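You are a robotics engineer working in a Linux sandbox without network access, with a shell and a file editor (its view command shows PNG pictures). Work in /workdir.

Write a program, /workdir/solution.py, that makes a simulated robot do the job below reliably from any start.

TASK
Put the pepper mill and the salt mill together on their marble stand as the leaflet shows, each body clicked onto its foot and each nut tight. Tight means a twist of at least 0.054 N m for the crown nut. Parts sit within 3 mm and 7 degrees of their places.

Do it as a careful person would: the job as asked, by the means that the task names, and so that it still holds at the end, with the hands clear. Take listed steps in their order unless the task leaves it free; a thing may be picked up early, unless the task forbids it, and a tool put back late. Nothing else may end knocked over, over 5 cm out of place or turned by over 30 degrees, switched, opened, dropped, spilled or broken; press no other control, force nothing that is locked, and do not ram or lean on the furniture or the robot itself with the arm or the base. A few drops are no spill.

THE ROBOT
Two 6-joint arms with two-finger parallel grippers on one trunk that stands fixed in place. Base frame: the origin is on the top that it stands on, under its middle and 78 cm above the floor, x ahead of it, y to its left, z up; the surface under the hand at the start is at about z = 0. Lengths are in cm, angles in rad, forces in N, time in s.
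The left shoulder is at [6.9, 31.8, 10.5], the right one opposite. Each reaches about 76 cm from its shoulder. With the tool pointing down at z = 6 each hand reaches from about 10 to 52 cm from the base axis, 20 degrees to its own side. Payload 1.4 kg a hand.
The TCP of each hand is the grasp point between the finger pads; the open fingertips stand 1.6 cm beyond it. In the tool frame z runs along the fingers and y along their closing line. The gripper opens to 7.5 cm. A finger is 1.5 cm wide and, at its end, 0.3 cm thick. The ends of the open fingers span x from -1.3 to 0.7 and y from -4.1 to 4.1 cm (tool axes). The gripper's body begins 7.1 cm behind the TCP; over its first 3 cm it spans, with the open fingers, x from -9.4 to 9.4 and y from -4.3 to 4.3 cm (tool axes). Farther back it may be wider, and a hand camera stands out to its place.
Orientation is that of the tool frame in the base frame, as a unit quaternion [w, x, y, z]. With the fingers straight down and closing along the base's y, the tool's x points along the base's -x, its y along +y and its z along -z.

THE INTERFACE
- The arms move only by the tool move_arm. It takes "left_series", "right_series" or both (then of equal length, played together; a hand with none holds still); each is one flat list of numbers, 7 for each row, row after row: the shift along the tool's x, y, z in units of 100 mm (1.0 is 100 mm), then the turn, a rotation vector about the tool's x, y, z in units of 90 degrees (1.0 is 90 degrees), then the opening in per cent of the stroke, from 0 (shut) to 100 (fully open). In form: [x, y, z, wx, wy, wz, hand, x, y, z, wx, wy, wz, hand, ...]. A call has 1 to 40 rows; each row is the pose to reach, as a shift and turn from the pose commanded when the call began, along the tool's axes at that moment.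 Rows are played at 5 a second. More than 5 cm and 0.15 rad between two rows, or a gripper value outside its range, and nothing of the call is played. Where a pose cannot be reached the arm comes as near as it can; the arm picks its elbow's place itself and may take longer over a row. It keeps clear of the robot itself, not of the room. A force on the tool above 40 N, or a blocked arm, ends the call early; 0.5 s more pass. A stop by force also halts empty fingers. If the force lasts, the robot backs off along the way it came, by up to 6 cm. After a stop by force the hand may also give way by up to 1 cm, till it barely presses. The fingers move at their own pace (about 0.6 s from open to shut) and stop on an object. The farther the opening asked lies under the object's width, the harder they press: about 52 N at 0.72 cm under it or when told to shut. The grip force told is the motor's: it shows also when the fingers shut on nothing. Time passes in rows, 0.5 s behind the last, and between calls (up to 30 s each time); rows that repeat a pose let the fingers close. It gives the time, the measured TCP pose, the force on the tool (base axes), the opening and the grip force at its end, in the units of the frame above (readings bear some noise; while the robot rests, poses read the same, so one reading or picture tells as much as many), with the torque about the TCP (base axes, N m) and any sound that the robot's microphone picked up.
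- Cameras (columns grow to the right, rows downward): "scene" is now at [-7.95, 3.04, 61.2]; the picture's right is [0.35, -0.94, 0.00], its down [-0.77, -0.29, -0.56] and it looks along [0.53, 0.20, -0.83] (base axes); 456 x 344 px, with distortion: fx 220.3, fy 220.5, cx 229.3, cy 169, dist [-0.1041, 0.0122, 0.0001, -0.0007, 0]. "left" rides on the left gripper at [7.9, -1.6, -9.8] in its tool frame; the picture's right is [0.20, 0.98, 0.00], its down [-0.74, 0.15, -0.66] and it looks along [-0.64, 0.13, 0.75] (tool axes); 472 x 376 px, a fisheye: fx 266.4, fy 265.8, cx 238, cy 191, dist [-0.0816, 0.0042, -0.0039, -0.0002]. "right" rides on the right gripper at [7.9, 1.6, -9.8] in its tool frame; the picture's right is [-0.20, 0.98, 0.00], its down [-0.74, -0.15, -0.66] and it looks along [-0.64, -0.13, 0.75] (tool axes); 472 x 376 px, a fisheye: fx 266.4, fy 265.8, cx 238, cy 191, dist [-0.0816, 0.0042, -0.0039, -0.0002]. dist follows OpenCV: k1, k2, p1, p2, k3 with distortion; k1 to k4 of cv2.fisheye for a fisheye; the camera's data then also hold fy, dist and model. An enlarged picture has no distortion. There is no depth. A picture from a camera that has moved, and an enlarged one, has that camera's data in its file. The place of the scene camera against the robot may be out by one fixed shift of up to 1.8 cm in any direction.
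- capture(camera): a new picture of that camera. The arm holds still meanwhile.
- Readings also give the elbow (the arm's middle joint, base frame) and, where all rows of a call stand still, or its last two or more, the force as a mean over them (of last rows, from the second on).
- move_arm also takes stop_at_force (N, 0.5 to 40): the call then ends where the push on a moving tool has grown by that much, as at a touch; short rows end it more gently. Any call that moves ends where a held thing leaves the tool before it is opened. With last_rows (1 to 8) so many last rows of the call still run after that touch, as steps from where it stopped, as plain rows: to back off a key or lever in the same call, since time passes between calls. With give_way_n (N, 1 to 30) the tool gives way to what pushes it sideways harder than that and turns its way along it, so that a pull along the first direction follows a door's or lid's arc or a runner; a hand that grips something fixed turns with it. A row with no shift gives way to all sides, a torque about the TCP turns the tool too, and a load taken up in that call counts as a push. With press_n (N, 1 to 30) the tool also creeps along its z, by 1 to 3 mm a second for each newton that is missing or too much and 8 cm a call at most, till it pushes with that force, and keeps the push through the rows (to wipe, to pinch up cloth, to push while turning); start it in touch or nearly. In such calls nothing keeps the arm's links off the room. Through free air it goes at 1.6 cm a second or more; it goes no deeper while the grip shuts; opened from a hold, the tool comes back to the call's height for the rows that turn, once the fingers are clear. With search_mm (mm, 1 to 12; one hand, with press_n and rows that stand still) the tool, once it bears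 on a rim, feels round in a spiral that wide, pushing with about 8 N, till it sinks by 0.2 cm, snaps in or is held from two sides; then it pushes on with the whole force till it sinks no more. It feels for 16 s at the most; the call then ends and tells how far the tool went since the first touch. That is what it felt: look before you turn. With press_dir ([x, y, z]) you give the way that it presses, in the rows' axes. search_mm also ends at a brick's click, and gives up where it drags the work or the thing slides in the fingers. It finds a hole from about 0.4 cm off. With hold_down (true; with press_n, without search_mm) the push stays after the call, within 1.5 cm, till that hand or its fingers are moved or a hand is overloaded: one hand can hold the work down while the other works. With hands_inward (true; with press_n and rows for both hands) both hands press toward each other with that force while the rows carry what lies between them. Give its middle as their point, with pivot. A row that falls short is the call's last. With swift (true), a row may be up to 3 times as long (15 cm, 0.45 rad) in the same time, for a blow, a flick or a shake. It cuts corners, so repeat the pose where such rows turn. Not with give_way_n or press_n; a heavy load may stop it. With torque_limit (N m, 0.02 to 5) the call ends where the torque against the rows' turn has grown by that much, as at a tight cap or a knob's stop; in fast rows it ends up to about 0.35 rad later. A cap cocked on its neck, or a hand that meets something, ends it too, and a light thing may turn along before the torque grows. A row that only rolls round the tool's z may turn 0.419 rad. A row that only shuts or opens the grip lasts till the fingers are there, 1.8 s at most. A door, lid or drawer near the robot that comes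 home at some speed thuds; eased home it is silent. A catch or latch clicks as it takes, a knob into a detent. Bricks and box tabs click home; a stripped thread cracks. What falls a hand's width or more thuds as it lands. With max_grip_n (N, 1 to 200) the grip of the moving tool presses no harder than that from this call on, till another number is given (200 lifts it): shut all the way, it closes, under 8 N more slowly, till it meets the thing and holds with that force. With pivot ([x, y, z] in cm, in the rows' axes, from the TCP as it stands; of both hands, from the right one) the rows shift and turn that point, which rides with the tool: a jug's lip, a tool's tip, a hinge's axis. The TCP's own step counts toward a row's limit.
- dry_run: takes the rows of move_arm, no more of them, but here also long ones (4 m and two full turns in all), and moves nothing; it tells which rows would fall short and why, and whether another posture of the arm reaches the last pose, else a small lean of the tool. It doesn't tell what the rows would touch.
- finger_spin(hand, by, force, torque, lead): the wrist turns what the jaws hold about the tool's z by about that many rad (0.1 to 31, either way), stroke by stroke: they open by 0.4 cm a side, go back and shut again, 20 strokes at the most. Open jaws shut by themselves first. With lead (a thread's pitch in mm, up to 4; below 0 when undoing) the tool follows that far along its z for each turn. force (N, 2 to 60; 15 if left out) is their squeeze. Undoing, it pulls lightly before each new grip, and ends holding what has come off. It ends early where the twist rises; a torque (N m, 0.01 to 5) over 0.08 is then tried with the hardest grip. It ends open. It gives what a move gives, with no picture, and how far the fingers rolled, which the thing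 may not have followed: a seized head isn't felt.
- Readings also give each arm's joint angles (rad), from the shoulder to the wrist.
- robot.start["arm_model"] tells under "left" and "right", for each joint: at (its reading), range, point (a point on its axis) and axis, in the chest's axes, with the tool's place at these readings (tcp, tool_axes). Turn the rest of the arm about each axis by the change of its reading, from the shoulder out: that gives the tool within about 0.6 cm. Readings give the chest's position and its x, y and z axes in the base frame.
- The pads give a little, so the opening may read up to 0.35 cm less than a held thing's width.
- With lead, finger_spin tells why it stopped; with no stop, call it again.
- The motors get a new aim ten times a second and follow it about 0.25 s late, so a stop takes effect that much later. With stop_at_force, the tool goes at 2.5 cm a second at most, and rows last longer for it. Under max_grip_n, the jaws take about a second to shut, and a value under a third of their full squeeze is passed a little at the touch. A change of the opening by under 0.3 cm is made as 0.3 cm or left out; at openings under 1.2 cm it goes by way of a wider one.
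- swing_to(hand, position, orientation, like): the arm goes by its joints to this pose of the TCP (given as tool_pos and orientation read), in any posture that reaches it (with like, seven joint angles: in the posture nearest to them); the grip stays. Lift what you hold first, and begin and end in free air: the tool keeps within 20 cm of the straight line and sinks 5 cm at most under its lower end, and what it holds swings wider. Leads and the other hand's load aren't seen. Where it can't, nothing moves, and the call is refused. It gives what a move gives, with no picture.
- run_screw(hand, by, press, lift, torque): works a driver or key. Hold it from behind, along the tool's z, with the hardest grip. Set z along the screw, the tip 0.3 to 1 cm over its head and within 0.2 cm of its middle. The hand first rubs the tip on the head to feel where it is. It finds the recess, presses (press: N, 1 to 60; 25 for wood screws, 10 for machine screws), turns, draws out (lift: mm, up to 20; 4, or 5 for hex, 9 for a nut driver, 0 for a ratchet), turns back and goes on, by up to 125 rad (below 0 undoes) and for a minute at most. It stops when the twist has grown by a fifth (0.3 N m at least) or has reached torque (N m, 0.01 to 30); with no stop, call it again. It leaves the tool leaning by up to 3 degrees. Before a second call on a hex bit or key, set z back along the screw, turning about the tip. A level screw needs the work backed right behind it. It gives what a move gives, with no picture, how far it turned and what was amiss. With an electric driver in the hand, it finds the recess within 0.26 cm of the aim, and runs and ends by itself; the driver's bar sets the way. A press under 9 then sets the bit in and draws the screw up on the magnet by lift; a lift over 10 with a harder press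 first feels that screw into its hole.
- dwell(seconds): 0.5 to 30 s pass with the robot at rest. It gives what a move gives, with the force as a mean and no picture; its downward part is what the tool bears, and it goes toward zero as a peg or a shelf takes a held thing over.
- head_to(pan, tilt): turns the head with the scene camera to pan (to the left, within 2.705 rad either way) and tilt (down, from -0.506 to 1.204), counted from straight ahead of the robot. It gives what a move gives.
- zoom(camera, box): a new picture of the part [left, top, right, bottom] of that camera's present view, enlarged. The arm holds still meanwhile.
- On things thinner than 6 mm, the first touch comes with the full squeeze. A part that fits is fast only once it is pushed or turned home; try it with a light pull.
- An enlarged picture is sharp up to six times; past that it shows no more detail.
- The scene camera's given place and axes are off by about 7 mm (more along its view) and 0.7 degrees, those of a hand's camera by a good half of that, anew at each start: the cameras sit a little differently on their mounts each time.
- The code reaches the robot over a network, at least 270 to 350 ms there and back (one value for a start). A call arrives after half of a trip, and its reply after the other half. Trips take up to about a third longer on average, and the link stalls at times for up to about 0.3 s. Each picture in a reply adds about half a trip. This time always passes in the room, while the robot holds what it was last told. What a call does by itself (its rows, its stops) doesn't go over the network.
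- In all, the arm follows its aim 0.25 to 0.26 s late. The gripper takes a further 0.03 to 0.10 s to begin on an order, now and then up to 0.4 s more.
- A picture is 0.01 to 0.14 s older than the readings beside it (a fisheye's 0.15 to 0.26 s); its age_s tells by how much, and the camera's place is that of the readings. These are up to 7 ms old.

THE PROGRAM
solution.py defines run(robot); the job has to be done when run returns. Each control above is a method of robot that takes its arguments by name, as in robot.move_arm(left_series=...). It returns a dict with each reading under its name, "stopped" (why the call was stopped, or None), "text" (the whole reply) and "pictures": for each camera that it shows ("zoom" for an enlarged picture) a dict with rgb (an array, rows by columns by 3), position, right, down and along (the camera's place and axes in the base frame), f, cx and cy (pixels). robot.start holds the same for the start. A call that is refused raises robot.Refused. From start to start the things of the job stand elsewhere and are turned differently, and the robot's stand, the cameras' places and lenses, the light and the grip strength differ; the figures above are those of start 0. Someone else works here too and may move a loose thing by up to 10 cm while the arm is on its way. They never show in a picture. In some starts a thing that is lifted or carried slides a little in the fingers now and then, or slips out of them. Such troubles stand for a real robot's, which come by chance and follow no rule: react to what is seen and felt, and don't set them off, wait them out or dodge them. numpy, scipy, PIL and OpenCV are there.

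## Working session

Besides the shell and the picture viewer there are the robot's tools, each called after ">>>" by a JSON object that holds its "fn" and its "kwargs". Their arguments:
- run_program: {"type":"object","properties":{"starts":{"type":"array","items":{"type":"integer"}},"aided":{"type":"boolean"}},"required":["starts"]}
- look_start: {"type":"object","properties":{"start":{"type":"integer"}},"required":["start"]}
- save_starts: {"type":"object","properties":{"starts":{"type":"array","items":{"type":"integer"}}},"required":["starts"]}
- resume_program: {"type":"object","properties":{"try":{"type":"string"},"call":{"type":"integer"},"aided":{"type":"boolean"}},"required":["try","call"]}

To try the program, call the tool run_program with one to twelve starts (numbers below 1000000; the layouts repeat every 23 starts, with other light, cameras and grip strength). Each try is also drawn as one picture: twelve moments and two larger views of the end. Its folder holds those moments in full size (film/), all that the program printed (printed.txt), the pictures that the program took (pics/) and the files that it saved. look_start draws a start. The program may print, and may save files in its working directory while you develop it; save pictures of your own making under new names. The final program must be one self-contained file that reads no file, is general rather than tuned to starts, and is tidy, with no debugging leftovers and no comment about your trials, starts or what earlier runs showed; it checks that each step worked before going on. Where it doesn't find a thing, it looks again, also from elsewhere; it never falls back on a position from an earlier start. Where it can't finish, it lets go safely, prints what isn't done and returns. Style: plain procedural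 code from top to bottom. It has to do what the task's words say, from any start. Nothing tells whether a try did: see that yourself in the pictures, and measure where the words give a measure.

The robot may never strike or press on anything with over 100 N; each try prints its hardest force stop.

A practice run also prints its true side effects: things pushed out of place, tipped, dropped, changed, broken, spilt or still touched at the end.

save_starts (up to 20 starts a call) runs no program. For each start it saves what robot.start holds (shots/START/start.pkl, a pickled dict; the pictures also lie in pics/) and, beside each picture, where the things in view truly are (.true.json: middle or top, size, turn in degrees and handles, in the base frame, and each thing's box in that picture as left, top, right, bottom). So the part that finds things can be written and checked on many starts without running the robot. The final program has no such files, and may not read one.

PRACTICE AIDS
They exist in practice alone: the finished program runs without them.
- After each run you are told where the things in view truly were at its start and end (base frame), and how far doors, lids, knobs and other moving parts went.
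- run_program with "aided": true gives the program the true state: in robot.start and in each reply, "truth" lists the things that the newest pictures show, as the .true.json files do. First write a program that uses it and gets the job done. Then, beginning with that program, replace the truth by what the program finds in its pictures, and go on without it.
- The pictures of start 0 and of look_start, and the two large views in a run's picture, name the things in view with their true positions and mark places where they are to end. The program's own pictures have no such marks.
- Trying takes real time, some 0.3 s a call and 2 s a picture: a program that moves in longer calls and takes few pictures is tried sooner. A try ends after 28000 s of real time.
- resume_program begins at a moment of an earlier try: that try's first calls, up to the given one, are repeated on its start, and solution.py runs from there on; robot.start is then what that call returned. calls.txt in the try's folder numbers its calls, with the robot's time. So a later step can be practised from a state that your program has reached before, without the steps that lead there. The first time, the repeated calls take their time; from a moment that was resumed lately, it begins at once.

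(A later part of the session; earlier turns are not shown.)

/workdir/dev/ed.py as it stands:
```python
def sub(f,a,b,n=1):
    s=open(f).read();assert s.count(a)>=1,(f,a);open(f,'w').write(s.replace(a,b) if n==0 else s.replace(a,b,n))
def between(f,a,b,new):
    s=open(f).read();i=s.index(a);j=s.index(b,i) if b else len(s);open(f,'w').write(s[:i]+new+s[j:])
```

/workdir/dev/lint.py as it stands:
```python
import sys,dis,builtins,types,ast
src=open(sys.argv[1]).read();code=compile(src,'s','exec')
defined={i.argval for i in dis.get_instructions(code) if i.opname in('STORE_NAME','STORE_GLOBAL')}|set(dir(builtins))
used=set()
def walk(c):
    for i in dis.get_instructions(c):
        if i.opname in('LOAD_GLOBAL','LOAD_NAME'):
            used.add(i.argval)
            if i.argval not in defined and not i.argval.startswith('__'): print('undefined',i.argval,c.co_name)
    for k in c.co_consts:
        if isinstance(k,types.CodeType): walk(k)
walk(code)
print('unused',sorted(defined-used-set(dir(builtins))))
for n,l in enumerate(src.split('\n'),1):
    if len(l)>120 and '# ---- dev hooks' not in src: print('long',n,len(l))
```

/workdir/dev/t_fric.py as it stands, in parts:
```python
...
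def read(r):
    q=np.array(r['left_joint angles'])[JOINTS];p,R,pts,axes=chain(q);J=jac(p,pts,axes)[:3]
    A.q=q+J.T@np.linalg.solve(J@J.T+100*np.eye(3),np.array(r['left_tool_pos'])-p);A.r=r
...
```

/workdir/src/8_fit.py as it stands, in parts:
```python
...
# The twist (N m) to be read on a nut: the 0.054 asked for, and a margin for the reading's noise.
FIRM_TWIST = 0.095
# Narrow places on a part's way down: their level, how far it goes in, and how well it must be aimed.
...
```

```bash
cd /workdir && python3 - <<'E'
exec(open('dev/ed.py').read())
sub('src/8_fit.py',"FIRM_TWIST = 0.095","FIRM_TWIST = 0.11")
E
cat src/*.py > solution.py; python3 dev/lint.py solution.py; python3 -m py_compile solution.py; grep -n "say(\|DEV\|truth\|open(" solution.py; mkdir -p old/src_031 && cp src/*.py old/src_031/; cd dev; OMP_NUM_THREADS=1 sed -i 's/g\[.say.\]=lambda \*a:None;//' mock.py; OMP_NUM_THREADS=1 python3 mock.py 0
```

```text
unused ['run']
990:def in_the_open(X):
1008:            free &= in_the_open(tile + shifts)
1809:    usable = in_the_open(places) & (beyond_area(places) < 0) & (flat_distance(places, S.arm.points[0]) > 23)
0 [0. 0.] The twist on the pepper nut reads 0.00 N m.
The twist on the salt nut reads 0.00 N m.
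Both mills are assembled.
   sim 721 calls 161 cpu 21
```

>>> {"fn": "run_program", "kwargs": {"starts": [40,41,45,47,60,75,76,77,78,79,80,81], "aided": false}}

```text
start 40: the program ran to its end; ended at 1253 s after 470 calls; force stops 0; side effects: none; picture: runs/031_start40/film.png
truly, at the start (base frame, cm): pepper mill foot middle [35.0, 46.2, 4.6], turned -90.0 degrees; silver cone shaft middle [44.5, 38.9, 10.6], turned -89.0 degrees; silver burr ring middle [26.0, 54.7, 4.9], turned -90.0 degrees; mill spring middle [28.5, 48.7, 5.0], turned -90.0 degrees; pepper mill head middle [43.5, 54.4, 5.3], turned -90.0 degrees; salt mill foot middle [26.5, 10.7, 4.6], turned -90.0 degrees; white cone shaft middle [35.7, 10.0, 10.6], turned -90.0 degrees; white burr ring middle [26.5, 19.7, 4.9], turned -90.0 degrees; mill spring middle [28.5, 43.2, 5.0], turned -90.0 degrees; salt mill head middle [35.0, 54.4, 5.3], turned -90.0 degrees; pepper mill body middle [43.5, 46.2, 7.7], turned -90.0 degrees; crown nut middle [23.3, 48.7, 4.4], turned -90.0 degrees; salt mill body middle [43.5, 10.0, 7.7], turned -90.0 degrees; crown nut middle [23.3, 43.2, 4.4], turned -90.0 degrees; butter wrapper middle [38.0, -26.1, 3.1], its own corners [[36.8, -24.0, 3.0], [35.9, -27.3, 3.1], [39.1, -28.2, 3.1], [40.0, -24.9, 3.0]], 100% lying open; small glass bowl middle [38.1, -25.9, 2.1], turned -90.0 degrees
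truly, at the end (base frame, cm): pepper mill foot middle [39.5, 30.1, 6.6], turned -112.0 degrees; silver cone shaft middle [39.5, 30.0, 11.8], turned -95.0 degrees; silver burr ring middle [39.5, 30.0, 7.3], turned 115.0 degrees; mill spring middle [39.4, 30.0, 8.9], turned 175.0 degrees; pepper mill head middle [39.5, 30.1, 16.2], turned -96.0 degrees; salt mill foot middle [39.5, 20.4, 6.6], turned -118.0 degrees; mill spring middle [39.5, 20.5, 8.9], turned 173.0 degrees; salt mill head middle [39.5, 20.5, 16.2], turned 147.0 degrees; pepper mill body middle [39.5, 30.0, 11.0], turned -97.0 degrees; crown nut middle [39.5, 30.0, 18.6], turned -102.0 degrees; salt mill body middle [39.5, 20.4, 11.0], turned -93.0 degrees; crown nut middle [39.5, 20.5, 18.6], turned -125.0 degrees; butter wrapper middle [38.0, -26.1, 3.1], its own corners [[36.8, -24.0, 3.0], [35.9, -27.3, 3.1], [39.1, -28.2, 3.1], [40.0, -24.9, 3.0]], 100% lying open; small glass bowl middle [38.1, -25.9, 2.1], turned -90.0 degrees; butter piece middle [38.0, -26.3, 1.8]; potato piece middle [43.9, -36.0, 2.3], turned -92.0 degrees
The twist on the pepper nut reads 0.11 N m.
The twist on the salt nut reads 0.23 N m.
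Both mills are assembled.

start 41: the program ran to its end; ended at 1322 s after 496 calls; force stops 0; side effects: none; picture: runs/031_start41/film.png
truly, at the start (base frame, cm): pepper mill foot middle [35.0, 51.2, 4.6], turned -90.0 degrees; silver cone shaft middle [44.5, 43.8, 10.6], turned -87.0 degrees; silver burr ring middle [26.0, 59.7, 4.9], turned -90.0 degrees; mill spring middle [28.5, 53.7, 5.0], turned -90.0 degrees; pepper mill head middle [43.5, 59.4, 5.3], turned -90.0 degrees; salt mill foot middle [26.5, 15.7, 4.6], turned -90.0 degrees; white cone shaft middle [35.7, 15.0, 10.6], turned -90.0 degrees; white burr ring middle [26.5, 24.7, 4.9], turned -90.0 degrees; mill spring middle [28.5, 48.2, 5.0], turned -90.0 degrees; salt mill head middle [35.0, 59.4, 5.3], turned -90.0 degrees; pepper mill body middle [43.5, 51.2, 7.7], turned -90.0 degrees; crown nut middle [23.3, 53.7, 4.4], turned -90.0 degrees; salt mill body middle [43.5, 15.0, 7.7], turned -90.0 degrees; crown nut middle [23.3, 48.2, 4.4], turned -90.0 degrees; potato piece middle [40.7, -33.4, 3.4], turned -87.0 degrees; potato piece middle [45.7, -33.1, 3.7], turned -82.0 degrees
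truly, at the end (base frame, cm): pepper mill foot middle [39.5, 35.0, 6.6], turned -111.0 degrees; silver cone shaft middle [39.5, 35.0, 11.8], turned -94.0 degrees; silver burr ring middle [39.5, 35.0, 7.3], turned 118.0 degrees; mill spring middle [39.6, 35.1, 8.9], turned 175.0 degrees; pepper mill head middle [39.5, 35.1, 16.2], turned -109.0 degrees; salt mill foot middle [39.5, 25.4, 6.6], turned -120.0 degrees; white burr ring middle [39.5, 25.4, 7.3], turned -41.0 degrees; mill spring middle [39.5, 25.5, 8.9], turned -169.0 degrees; salt mill head middle [39.4, 25.4, 16.2], turned -97.0 degrees; pepper mill body middle [39.5, 35.0, 11.0], turned -139.0 degrees; crown nut middle [39.5, 25.4, 18.6], turned -111.0 degrees; salt mill body middle [39.5, 25.4, 11.0], turned -100.0 degrees; crown nut middle [39.5, 35.0, 18.6], turned -129.0 degrees; potato piece middle [40.7, -33.4, 3.4], turned -87.0 degrees; potato piece middle [45.7, -33.1, 3.7], turned -82.0 degrees; potato piece middle [43.9, -31.0, 2.3], turned -92.0 degrees
The twist on the pepper nut reads 0.12 N m.
The twist on the salt nut reads 0.09 N m.
Both mills are assembled.

start 45: the program ran to its end; ended at 1342 s after 540 calls; force stops 0; side effects: none; picture: runs/031_start45/film.png
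truly, at the start (base frame, cm): pepper mill foot middle [30.0, 51.2, 4.6], turned -90.0 degrees; silver cone shaft middle [39.5, 43.8, 10.6], turned -90.0 degrees; silver burr ring middle [21.0, 59.7, 4.9], turned -90.0 degrees; mill spring middle [23.5, 53.7, 5.0], turned -90.0 degrees; pepper mill head middle [38.5, 59.4, 5.3], turned -90.0 degrees; salt mill foot middle [21.5, 15.7, 4.6], turned -90.0 degrees; white cone shaft middle [30.7, 15.0, 10.6], turned -90.0 degrees; white burr ring middle [21.5, 24.7, 4.9], turned -90.0 degrees; mill spring middle [23.5, 48.2, 5.0], turned -90.0 degrees; salt mill head middle [30.0, 59.4, 5.3], turned -90.0 degrees; pepper mill body middle [38.5, 51.2, 7.7], turned -90.0 degrees; crown nut middle [18.3, 53.7, 4.4], turned -90.0 degrees; salt mill body middle [38.5, 15.0, 7.7], turned -90.0 degrees; crown nut middle [18.3, 48.2, 4.4], turned -90.0 degrees; small glass bowl middle [42.1, -21.6, 2.1], turned -90.0 degrees; butter wrapper middle [33.0, -21.1, 3.1], its own corners [[31.8, -19.0, 3.0], [30.9, -22.3, 3.1], [34.1, -23.2, 3.1], [35.0, -19.9, 3.0]], 100% lying open
truly, at the end (base frame, cm): pepper mill foot middle [34.5, 35.1, 6.6], turned -91.0 degrees; silver cone shaft middle [34.5, 35.0, 11.8], turned -95.0 degrees; silver burr ring middle [34.5, 35.1, 7.3], turned 127.0 degrees; mill spring middle [34.4, 35.0, 8.9], turned 176.0 degrees; pepper mill head middle [34.5, 35.1, 16.2], turned -114.0 degrees; salt mill foot middle [34.5, 25.4, 6.6], turned -112.0 degrees; mill spring middle [34.5, 25.5, 8.9], turned 172.0 degrees; salt mill head middle [34.5, 25.5, 16.2], turned 171.0 degrees; pepper mill body middle [34.5, 35.1, 11.0], turned -96.0 degrees; crown nut middle [34.5, 35.0, 18.6], turned 170.0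 degrees; salt mill body middle [34.5, 25.4, 11.0], turned -99.0 degrees; crown nut middle [34.5, 25.5, 18.6], turned -133.0 degrees; butter wrapper middle [33.0, -21.1, 3.1], its own corners [[31.8, -19.0, 3.0], [30.9, -22.3, 3.1], [34.1, -23.2, 3.1], [35.0, -19.9, 3.0]], 100% lying open; small glass bowl middle [42.1, -21.6, 2.1], turned -90.0 degrees; small glass bowl middle [33.1, -20.9, 2.1], turned -90.0 degrees; butter piece middle [33.0, -21.3, 1.8]
the salt head is not where it was; trying again
The twist on the pepper nut reads 0.14 N m.
The twist on the salt nut reads 0.16 N m.
Both mills are assembled.

start 47: the program ran to its end; ended at 1183 s after 460 calls; force stops 0; side effects: none; picture: runs/031_start47/film.png
truly, at the start (base frame, cm): pepper mill foot middle [35.0, 51.2, 4.6], turned -90.0 degrees; silver cone shaft middle [44.5, 43.8, 10.6], turned -90.0 degrees; silver burr ring middle [26.0, 59.7, 4.9], turned -90.0 degrees; mill spring middle [28.5, 53.7, 5.0], turned -90.0 degrees; pepper mill head middle [43.5, 59.4, 5.3], turned -90.0 degrees; salt mill foot middle [26.5, 15.7, 4.6], turned -90.0 degrees; white cone shaft middle [35.7, 15.0, 10.6], turned -90.0 degrees; white burr ring middle [26.5, 24.7, 4.9], turned -90.0 degrees; mill spring middle [28.5, 48.2, 5.0], turned -90.0 degrees; salt mill head middle [35.0, 59.4, 5.3], turned -90.0 degrees; pepper mill body middle [43.5, 51.2, 7.7], turned -90.0 degrees; crown nut middle [23.3, 53.7, 4.4], turned -90.0 degrees; salt mill body middle [43.5, 15.0, 7.7], turned -90.0 degrees; crown nut middle [23.3, 48.2, 4.4], turned -90.0 degrees; potato piece middle [40.7, -33.4, 3.4], turned -87.0 degrees; potato piece middle [45.7, -33.1, 3.7], turned -82.0 degrees
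truly, at the end (base frame, cm): pepper mill foot middle [39.5, 35.1, 6.6], turned -113.0 degrees; silver cone shaft middle [39.5, 35.1, 11.8], turned -93.0 degrees; silver burr ring middle [39.5, 35.0, 7.3], turned 129.0 degrees; pepper mill head middle [39.5, 35.2, 16.2], turned -105.0 degrees; salt mill foot middle [39.5, 25.5, 6.6], turned -119.0 degrees; white burr ring middle [39.5, 25.4, 7.3], turned -30.0 degrees; mill spring middle [39.6, 35.1, 8.9], turned -153.0 degrees; salt mill head middle [39.5, 25.5, 16.2], turned -114.0 degrees; pepper mill body middle [39.5, 35.1, 11.0], turned -106.0 degrees; crown nut middle [39.5, 35.1, 18.6], turned 179.0 degrees; salt mill body middle [39.5, 25.5, 11.0], turned -101.0 degrees; crown nut middle [39.5, 25.4, 18.6], turned -122.0 degrees; potato piece middle [40.7, -33.4, 3.4], turned -87.0 degrees; potato piece middle [45.7, -33.1, 3.7], turned -82.0 degrees; potato piece middle [43.9, -31.0, 2.3], turned -92.0 degrees; potato piece middle [42.2, -35.7, 2.9], turned -97.0 degrees
The twist on the pepper nut reads 0.12 N m.
The twist on the salt nut reads 0.20 N m.
Both mills are assembled.

start 60: the program ran to its end; ended at 1290 s after 499 calls; force stops 0; side effects: none; picture: runs/031_start60/film.png
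truly, at the start (base frame, cm): pepper mill foot middle [35.0, 51.2, 4.6], turned -90.0 degrees; silver cone shaft middle [44.5, 43.8, 10.6], turned -87.0 degrees; silver burr ring middle [26.0, 59.7, 4.9], turned -90.0 degrees; mill spring middle [28.5, 53.7, 5.0], turned -90.0 degrees; pepper mill head middle [43.5, 59.4, 5.3], turned -90.0 degrees; salt mill foot middle [26.5, 15.7, 4.6], turned -90.0 degrees; white cone shaft middle [35.7, 15.0, 10.6], turned -90.0 degrees; white burr ring middle [26.5, 24.7, 4.9], turned -90.0 degrees; mill spring middle [28.5, 48.2, 5.0], turned -90.0 degrees; salt mill head middle [35.0, 59.4, 5.3], turned -90.0 degrees; pepper mill body middle [43.5, 51.2, 7.7], turned -90.0 degrees; crown nut middle [23.3, 53.7, 4.4], turned -90.0 degrees; salt mill body middle [43.5, 15.0, 7.7], turned -90.0 degrees; crown nut middle [23.3, 48.2, 4.4], turned -90.0 degrees; potato piece middle [40.7, -33.4, 3.4], turned -87.0 degrees; potato piece middle [45.7, -33.1, 3.7], turned -82.0 degrees
truly, at the end (base frame, cm): pepper mill foot middle [39.5, 35.1, 6.6], turned -112.0 degrees; silver cone shaft middle [39.5, 35.1, 11.8], turned -92.0 degrees; silver burr ring middle [39.5, 35.1, 7.3], turned 120.0 degrees; mill spring middle [39.5, 35.1, 8.9], turned 176.0 degrees; pepper mill head middle [39.5, 35.1, 16.2], turned -94.0 degrees; salt mill foot middle [39.5, 25.6, 6.6], turned -118.0 degrees; white burr ring middle [39.5, 25.5, 7.3], turned -40.0 degrees; mill spring middle [39.4, 25.5, 8.9], turned -166.0 degrees; salt mill head middle [39.5, 25.6, 16.2], turned -96.0 degrees; pepper mill body middle [39.5, 35.1, 11.0], turned -140.0 degrees; crown nut middle [39.5, 25.5, 18.6], turned 169.0 degrees; salt mill body middle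 [39.5, 25.6, 11.0], turned -99.0 degrees; crown nut middle [39.5, 35.1, 18.6], turned -115.0 degrees; potato piece middle [40.7, -33.4, 3.4], turned -87.0 degrees; potato piece middle [45.7, -33.1, 3.7], turned -82.0 degrees; potato piece middle [43.9, -31.0, 2.3], turned -92.0 degrees
The twist on the pepper nut reads 0.16 N m.
The twist on the salt nut reads 0.12 N m.
Both mills are assembled.

start 75: the program ran to its end; ended at 1327 s after 489 calls; force stops 0; side effects: none; picture: runs/031_start75/film.png
truly, at the start (base frame, cm): pepper mill foot middle [35.0, 46.2, 4.6], turned -90.0 degrees; silver cone shaft middle [44.5, 38.8, 10.6], turned -87.0 degrees; silver burr ring middle [26.0, 54.7, 4.9], turned -90.0 degrees; mill spring middle [28.5, 48.7, 5.0], turned -90.0 degrees; pepper mill head middle [43.5, 54.4, 5.3], turned -90.0 degrees; salt mill foot middle [26.5, 10.7, 4.6], turned -90.0 degrees; white cone shaft middle [35.7, 10.0, 10.6], turned -90.0 degrees; white burr ring middle [26.5, 19.7, 4.9], turned -90.0 degrees; mill spring middle [28.5, 43.2, 5.0], turned -90.0 degrees; salt mill head middle [35.0, 54.4, 5.3], turned -90.0 degrees; pepper mill body middle [43.5, 46.2, 7.7], turned -90.0 degrees; crown nut middle [23.3, 48.7, 4.4], turned -90.0 degrees; salt mill body middle [43.5, 10.0, 7.7], turned -90.0 degrees; crown nut middle [23.3, 43.2, 4.4], turned -90.0 degrees; butter wrapper middle [38.0, -26.1, 3.1], its own corners [[36.8, -24.0, 3.0], [35.9, -27.3, 3.1], [39.1, -28.2, 3.1], [40.0, -24.9, 3.0]], 100% lying open; small glass bowl middle [38.1, -25.9, 2.1], turned -90.0 degrees
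truly, at the end (base frame, cm): pepper mill foot middle [39.5, 30.1, 6.6], turned -110.0 degrees; silver cone shaft middle [39.5, 30.1, 11.8], turned -93.0 degrees; silver burr ring middle [39.5, 30.1, 7.3], turned 118.0 degrees; mill spring middle [39.6, 30.1, 8.9], turned 165.0 degrees; pepper mill head middle [39.5, 30.2, 16.2], turned -96.0 degrees; salt mill foot middle [39.5, 20.5, 6.6], turned -119.0 degrees; mill spring middle [39.5, 20.5, 8.9], turned -177.0 degrees; salt mill head middle [39.5, 20.5, 16.2], turned 147.0 degrees; pepper mill body middle [39.5, 30.1, 11.0], turned -97.0 degrees; crown nut middle [39.5, 30.2, 18.6], turned -101.0 degrees; salt mill body middle [39.5, 20.5, 11.0], turned -94.0 degrees; crown nut middle [39.5, 20.5, 18.6], turned -125.0 degrees; butter wrapper middle [38.0, -26.1, 3.1], its own corners [[36.8, -24.0, 3.0], [35.9, -27.3, 3.1], [39.1, -28.2, 3.1], [40.0, -24.9, 3.0]], 100% lying open; small glass bowl middle [38.1, -25.9, 2.1], turned -90.0 degrees; butter piece middle [38.0, -26.3, 1.8]; potato piece middle [43.9, -36.0, 2.3], turned -92.0 degrees
The twist on the pepper nut reads 0.13 N m.
The twist on the salt nut reads 0.26 N m.
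Both mills are assembled.

start 76: the program ran to its end; ended at 1750 s after 686 calls; force stops 0; side effects: none; picture: runs/031_start76/film.png
truly, at the start (base frame, cm): pepper mill foot middle [30.0, 46.2, 4.6], turned -90.0 degrees; silver cone shaft middle [39.5, 38.7, 10.6], turned -94.0 degrees; silver burr ring middle [21.0, 54.7, 4.9], turned -90.0 degrees; mill spring middle [23.5, 48.7, 5.0], turned -90.0 degrees; pepper mill head middle [38.5, 54.4, 5.3], turned -90.0 degrees; salt mill foot middle [21.5, 10.7, 4.6], turned -90.0 degrees; white cone shaft middle [30.7, 10.0, 10.6], turned -90.0 degrees; white burr ring middle [21.5, 19.7, 4.9], turned -90.0 degrees; mill spring middle [23.5, 43.2, 5.0], turned -90.0 degrees; salt mill head middle [30.0, 54.4, 5.3], turned -90.0 degrees; pepper mill body middle [38.5, 46.2, 7.7], turned -90.0 degrees; crown nut middle [18.3, 48.7, 4.4], turned -90.0 degrees; salt mill body middle [38.5, 10.0, 7.7], turned -90.0 degrees; crown nut middle [18.3, 43.2, 4.4], turned -90.0 degrees; pepper mill head middle [50.8, -29.0, 16.0], turned to -0.0 degrees (shut 0.0, open 360.0); small glass bowl middle [42.1, -26.6, 2.1], turned -90.0 degrees
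truly, at the end (base frame, cm): pepper mill foot middle [34.6, 30.0, 6.6], turned -117.0 degrees; silver cone shaft middle [34.5, 30.0, 11.8], turned -96.0 degrees; silver burr ring middle [34.6, 30.0, 7.3], turned 122.0 degrees; mill spring middle [34.5, 30.1, 8.9], turned 172.0 degrees; pepper mill head middle [34.6, 30.1, 16.2], turned -109.0 degrees; salt mill foot middle [34.6, 20.4, 6.6], turned -125.0 degrees; mill spring middle [34.6, 20.4, 8.9], turned 113.0 degrees; salt mill head middle [34.5, 20.5, 16.2], turned 149.0 degrees; pepper mill body middle [34.6, 30.0, 11.0], turned -135.0 degrees; crown nut middle [34.5, 20.4, 18.6], turned -122.0 degrees; salt mill body middle [34.6, 20.4, 11.0], turned -91.0 degrees; crown nut middle [34.5, 30.0, 18.6], turned -117.0 degrees; pepper mill head middle [50.8, -29.0, 16.0], turned to -0.0 degrees (shut 0.0, open 360.0); small glass bowl middle [42.1, -26.6, 2.1], turned -90.0 degrees; butter wrapper middle [33.0, -26.1, 3.1], its own corners [[31.8, -24.0, 3.0], [30.9, -27.3, 3.1], [34.1, -28.2, 3.1], [35.0, -24.9, 3.0]], 100% lying open; potato piece middle [41.9, -35.8, 2.5], turned -91.0 degrees
truly, parts that move: pepper mill head turns from 0 (shut) to 360 (open) degrees: -0 at the start, -0 to -0 on the way, -0 at the end
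the salt spring is not round the rod; trying again
the salt spring or its mill is not seen where it should be; trying again
the salt spring or its mill is not seen where it should be; trying again
a pose is out of reach; trying again
the salt mill is out of reach; trying again
the salt mill is out of reach; trying again
The twist on the pepper nut reads 0.22 N m.
The twist on the salt nut reads 0.12 N m.
Both mills are assembled.

start 77: the program ran to its end; ended at 1398 s after 541 calls; force stops 0; side effects: none; picture: runs/031_start77/film.png
truly, at the start (base frame, cm): pepper mill foot middle [35.0, 41.2, 4.6], turned -90.0 degrees; silver cone shaft middle [44.5, 33.8, 10.6], turned -90.0 degrees; silver burr ring middle [26.0, 49.7, 4.9], turned -90.0 degrees; mill spring middle [28.5, 43.7, 5.0], turned -90.0 degrees; pepper mill head middle [43.5, 49.4, 5.3], turned -90.0 degrees; salt mill foot middle [26.5, 5.7, 4.6], turned -90.0 degrees; white cone shaft middle [35.7, 5.0, 10.6], turned -90.0 degrees; white burr ring middle [26.5, 14.7, 4.9], turned -90.0 degrees; mill spring middle [28.5, 38.2, 5.0], turned -90.0 degrees; salt mill head middle [35.0, 49.4, 5.3], turned -90.0 degrees; pepper mill body middle [43.5, 41.2, 7.7], turned -90.0 degrees; crown nut middle [23.3, 43.7, 4.4], turned -90.0 degrees; salt mill body middle [43.5, 5.0, 7.7], turned -90.0 degrees; crown nut middle [23.3, 38.2, 4.4], turned -90.0 degrees; butter wrapper middle [38.0, -31.1, 3.1], its own corners [[36.8, -29.0, 3.0], [35.9, -32.3, 3.1], [39.1, -33.2, 3.1], [40.0, -29.9, 3.0]], 100% lying open; small glass bowl middle [38.1, -30.9, 2.1], turned -90.0 degrees
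truly, at the end (base frame, cm): pepper mill foot middle [39.5, 25.0, 6.6], turned -129.0 degrees; silver cone shaft middle [39.5, 25.0, 11.8], turned -94.0 degrees; silver burr ring middle [39.5, 25.0, 7.3], turned 124.0 degrees; pepper mill head middle [39.5, 25.1, 16.2], turned -126.0 degrees; salt mill foot middle [39.6, 15.4, 6.6], turned -121.0 degrees; white burr ring middle [39.5, 15.4, 7.3], turned -40.0 degrees; mill spring middle [39.4, 15.5, 8.9], turned -179.0 degrees; salt mill head middle [39.5, 15.5, 16.2], turned -129.0 degrees; pepper mill body middle [39.5, 25.0, 11.0], turned -159.0 degrees; crown nut middle [39.5, 25.0, 18.6], turned -113.0 degrees; salt mill body middle [39.6, 15.4, 11.0], turned -99.0 degrees; crown nut middle [39.5, 15.4, 18.6], turned 131.0 degrees; butter wrapper middle [38.0, -31.1, 3.1], its own corners [[36.8, -29.0, 3.0], [35.9, -32.3, 3.1], [39.1, -33.2, 3.1], [40.0, -29.9, 3.0]], 100% lying open; small glass bowl middle [38.1, -30.9, 2.1], turned -90.0 degrees; butter piece middle [38.0, -31.3, 1.8]; small glass bowl middle [38.3, -21.9, 2.1], turned -90.0 degrees
The twist on the pepper nut reads 0.15 N m.
the salt nut is not where it was; trying again
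The twist on the salt nut reads 0.17 N m.
Both mills are assembled.

start 78: the simulator could not run this start; take another

start 79: the simulator could not run this start; take another

start 80: the program ran to its end; ended at 1302 s after 513 calls; force stops 0; side effects: none; picture: runs/031_start80/film.png
truly, at the start (base frame, cm): pepper mill foot middle [30.0, 51.2, 4.6], turned -90.0 degrees; silver cone shaft middle [39.5, 43.8, 10.6], turned -88.0 degrees; silver burr ring middle [21.0, 59.7, 4.9], turned -90.0 degrees; mill spring middle [23.5, 53.7, 5.0], turned -90.0 degrees; pepper mill head middle [38.5, 59.4, 5.3], turned -90.0 degrees; salt mill foot middle [21.5, 15.7, 4.6], turned -90.0 degrees; white cone shaft middle [30.7, 15.0, 10.6], turned -90.0 degrees; white burr ring middle [21.5, 24.7, 4.9], turned -90.0 degrees; mill spring middle [23.5, 48.2, 5.0], turned -90.0 degrees; salt mill head middle [30.0, 59.4, 5.3], turned -90.0 degrees; pepper mill body middle [38.5, 51.2, 7.7], turned -90.0 degrees; crown nut middle [18.3, 53.7, 4.4], turned -90.0 degrees; salt mill body middle [38.5, 15.0, 7.7], turned -90.0 degrees; crown nut middle [18.3, 48.2, 4.4], turned -90.0 degrees; small glass bowl middle [42.1, -21.6, 2.1], turned -90.0 degrees; butter wrapper middle [33.0, -21.1, 3.1], its own corners [[31.8, -19.0, 3.0], [30.9, -22.3, 3.1], [34.1, -23.2, 3.1], [35.0, -19.9, 3.0]], 100% lying open
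truly, at the end (base frame, cm): pepper mill foot middle [34.5, 35.1, 6.6], turned -91.0 degrees; silver cone shaft middle [34.5, 35.1, 11.8], turned -94.0 degrees; silver burr ring middle [34.5, 35.1, 7.3], turned 136.0 degrees; mill spring middle [34.4, 25.4, 8.9], turned 173.0 degrees; pepper mill head middle [34.5, 35.1, 16.2], turned -87.0 degrees; salt mill foot middle [34.5, 25.4, 6.6], turned -109.0 degrees; mill spring middle [34.4, 35.1, 8.9], turned 172.0 degrees; salt mill head middle [34.5, 25.4, 16.2], turned 162.0 degrees; pepper mill body middle [34.5, 35.1, 11.0], turned 158.0 degrees; crown nut middle [34.5, 35.1, 18.6], turned 169.0 degrees; salt mill body middle [34.5, 25.4, 11.0], turned -97.0 degrees; crown nut middle [34.5, 25.4, 18.6], turned -123.0 degrees; butter wrapper middle [33.0, -21.1, 3.1], its own corners [[31.8, -19.0, 3.0], [30.9, -22.3, 3.1], [34.1, -23.2, 3.1], [35.0, -19.9, 3.0]], 100% lying open; small glass bowl middle [42.1, -21.6, 2.1], turned -90.0 degrees; small glass bowl middle [33.1, -20.9, 2.1], turned -90.0 degrees; butter piece middle [33.0, -21.3, 1.8]
The twist on the pepper nut reads 0.13 N m.
The twist on the salt nut reads 0.14 N m.
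Both mills are assembled.

start 81: the program ran to its end; ended at 1315 s after 607 calls; force stops 0; side effects: none; picture: runs/031_start81/film.png
truly, at the start (base frame, cm): pepper mill foot middle [30.0, 51.2, 4.6], turned -90.0 degrees; silver cone shaft middle [39.5, 43.8, 10.6], turned -83.0 degrees; silver burr ring middle [21.0, 59.7, 4.9], turned -90.0 degrees; mill spring middle [23.5, 53.7, 5.0], turned -90.0 degrees; pepper mill head middle [38.5, 59.4, 5.3], turned -90.0 degrees; salt mill foot middle [21.5, 15.7, 4.6], turned -90.0 degrees; white cone shaft middle [30.7, 15.0, 10.6], turned -90.0 degrees; white burr ring middle [21.5, 24.7, 4.9], turned -90.0 degrees; mill spring middle [23.5, 48.2, 5.0], turned -90.0 degrees; salt mill head middle [30.0, 59.4, 5.3], turned -90.0 degrees; pepper mill body middle [38.5, 51.2, 7.7], turned -90.0 degrees; crown nut middle [18.3, 53.7, 4.4], turned -90.0 degrees; salt mill body middle [38.5, 15.0, 7.7], turned -90.0 degrees; crown nut middle [18.3, 48.2, 4.4], turned -90.0 degrees; butter wrapper middle [33.0, -21.1, 3.1], its own corners [[31.8, -19.0, 3.0], [30.9, -22.3, 3.1], [34.1, -23.2, 3.1], [35.0, -19.9, 3.0]], 100% lying open; small glass bowl middle [42.1, -21.6, 2.1], turned -90.0 degrees
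truly, at the end (base frame, cm): pepper mill foot middle [34.6, 35.1, 6.6], turned -94.0 degrees; silver cone shaft middle [34.5, 35.0, 11.8], turned -90.0 degrees; silver burr ring middle [34.5, 35.1, 7.3], turned 127.0 degrees; mill spring middle [42.5, 32.0, 4.2], turned -71.0 degrees; pepper mill head middle [38.5, 59.4, 5.3], turned -90.0 degrees; salt mill foot middle [34.4, 25.4, 6.6], turned -110.0 degrees; white cone shaft middle [34.5, 25.4, 11.8], turned -88.0 degrees; white burr ring middle [34.5, 25.4, 7.3], turned -40.0 degrees; mill spring middle [25.4, 45.2, 4.2], turned 169.0 degrees; salt mill head middle [30.0, 59.4, 5.3], turned -90.0 degrees; pepper mill body middle [38.5, 51.2, 7.7], turned -90.0 degrees; crown nut middle [18.3, 53.7, 4.4], turned -90.0 degrees; salt mill body middle [38.5, 15.0, 7.7], turned -90.0 degrees; crown nut middle [18.3, 48.2, 4.4], turned -90.0 degrees; butter wrapper middle [33.0, -21.1, 3.1], its own corners [[31.8, -19.0, 3.0], [30.9, -22.3, 3.1], [34.1, -23.2, 3.1], [35.0, -19.9, 3.0]], 100% lying open; small glass bowl middle [42.1, -21.6, 2.1], turned -90.0 degrees
the pepper spring is not round the rod; trying again
the pepper spring is not round the rod; trying again
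the pepper spring or its mill is not seen where it should be; trying again
the pepper spring or its mill is not seen where it should be; trying again
the pepper spring or its mill is not seen where it should be; trying again
the pepper spring or its mill is not seen where it should be; trying again
the pepper spring or its mill is not seen where it should be; trying again
the pepper spring or its mill is not seen where it should be; trying again
Stopped: the pepper spring could not be fitted. Not done: pepper spring, salt spring, pepper body, salt body, pepper head, salt head, pepper nut, salt nut
```

```bash
cd /workdir; cmp solution.py <(cat src/*.py) && echo same; wc solution.py; ls runs | tail -15; cat runs/031_start81/printed.txt | tail -40
```

```text
same
 1883 11070 83437 solution.py
030_start57
030_start59
030_start61
030_start62
030_start65
031_start40
031_start41
031_start45
031_start47
031_start60
031_start75
031_start76
031_start77
031_start80
031_start81
the pepper spring is not round the rod; trying again
the pepper spring is not round the rod; trying again
the pepper spring or its mill is not seen where it should be; trying again
the pepper spring or its mill is not seen where it should be; trying again
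the pepper spring or its mill is not seen where it should be; trying again
the pepper spring or its mill is not seen where it should be; trying again
the pepper spring or its mill is not seen where it should be; trying again
the pepper spring or its mill is not seen where it should be; trying again
Stopped: the pepper spring could not be fitted. Not done: pepper spring, salt spring, pepper body, salt body, pepper head, salt head, pepper nut, salt nut
```

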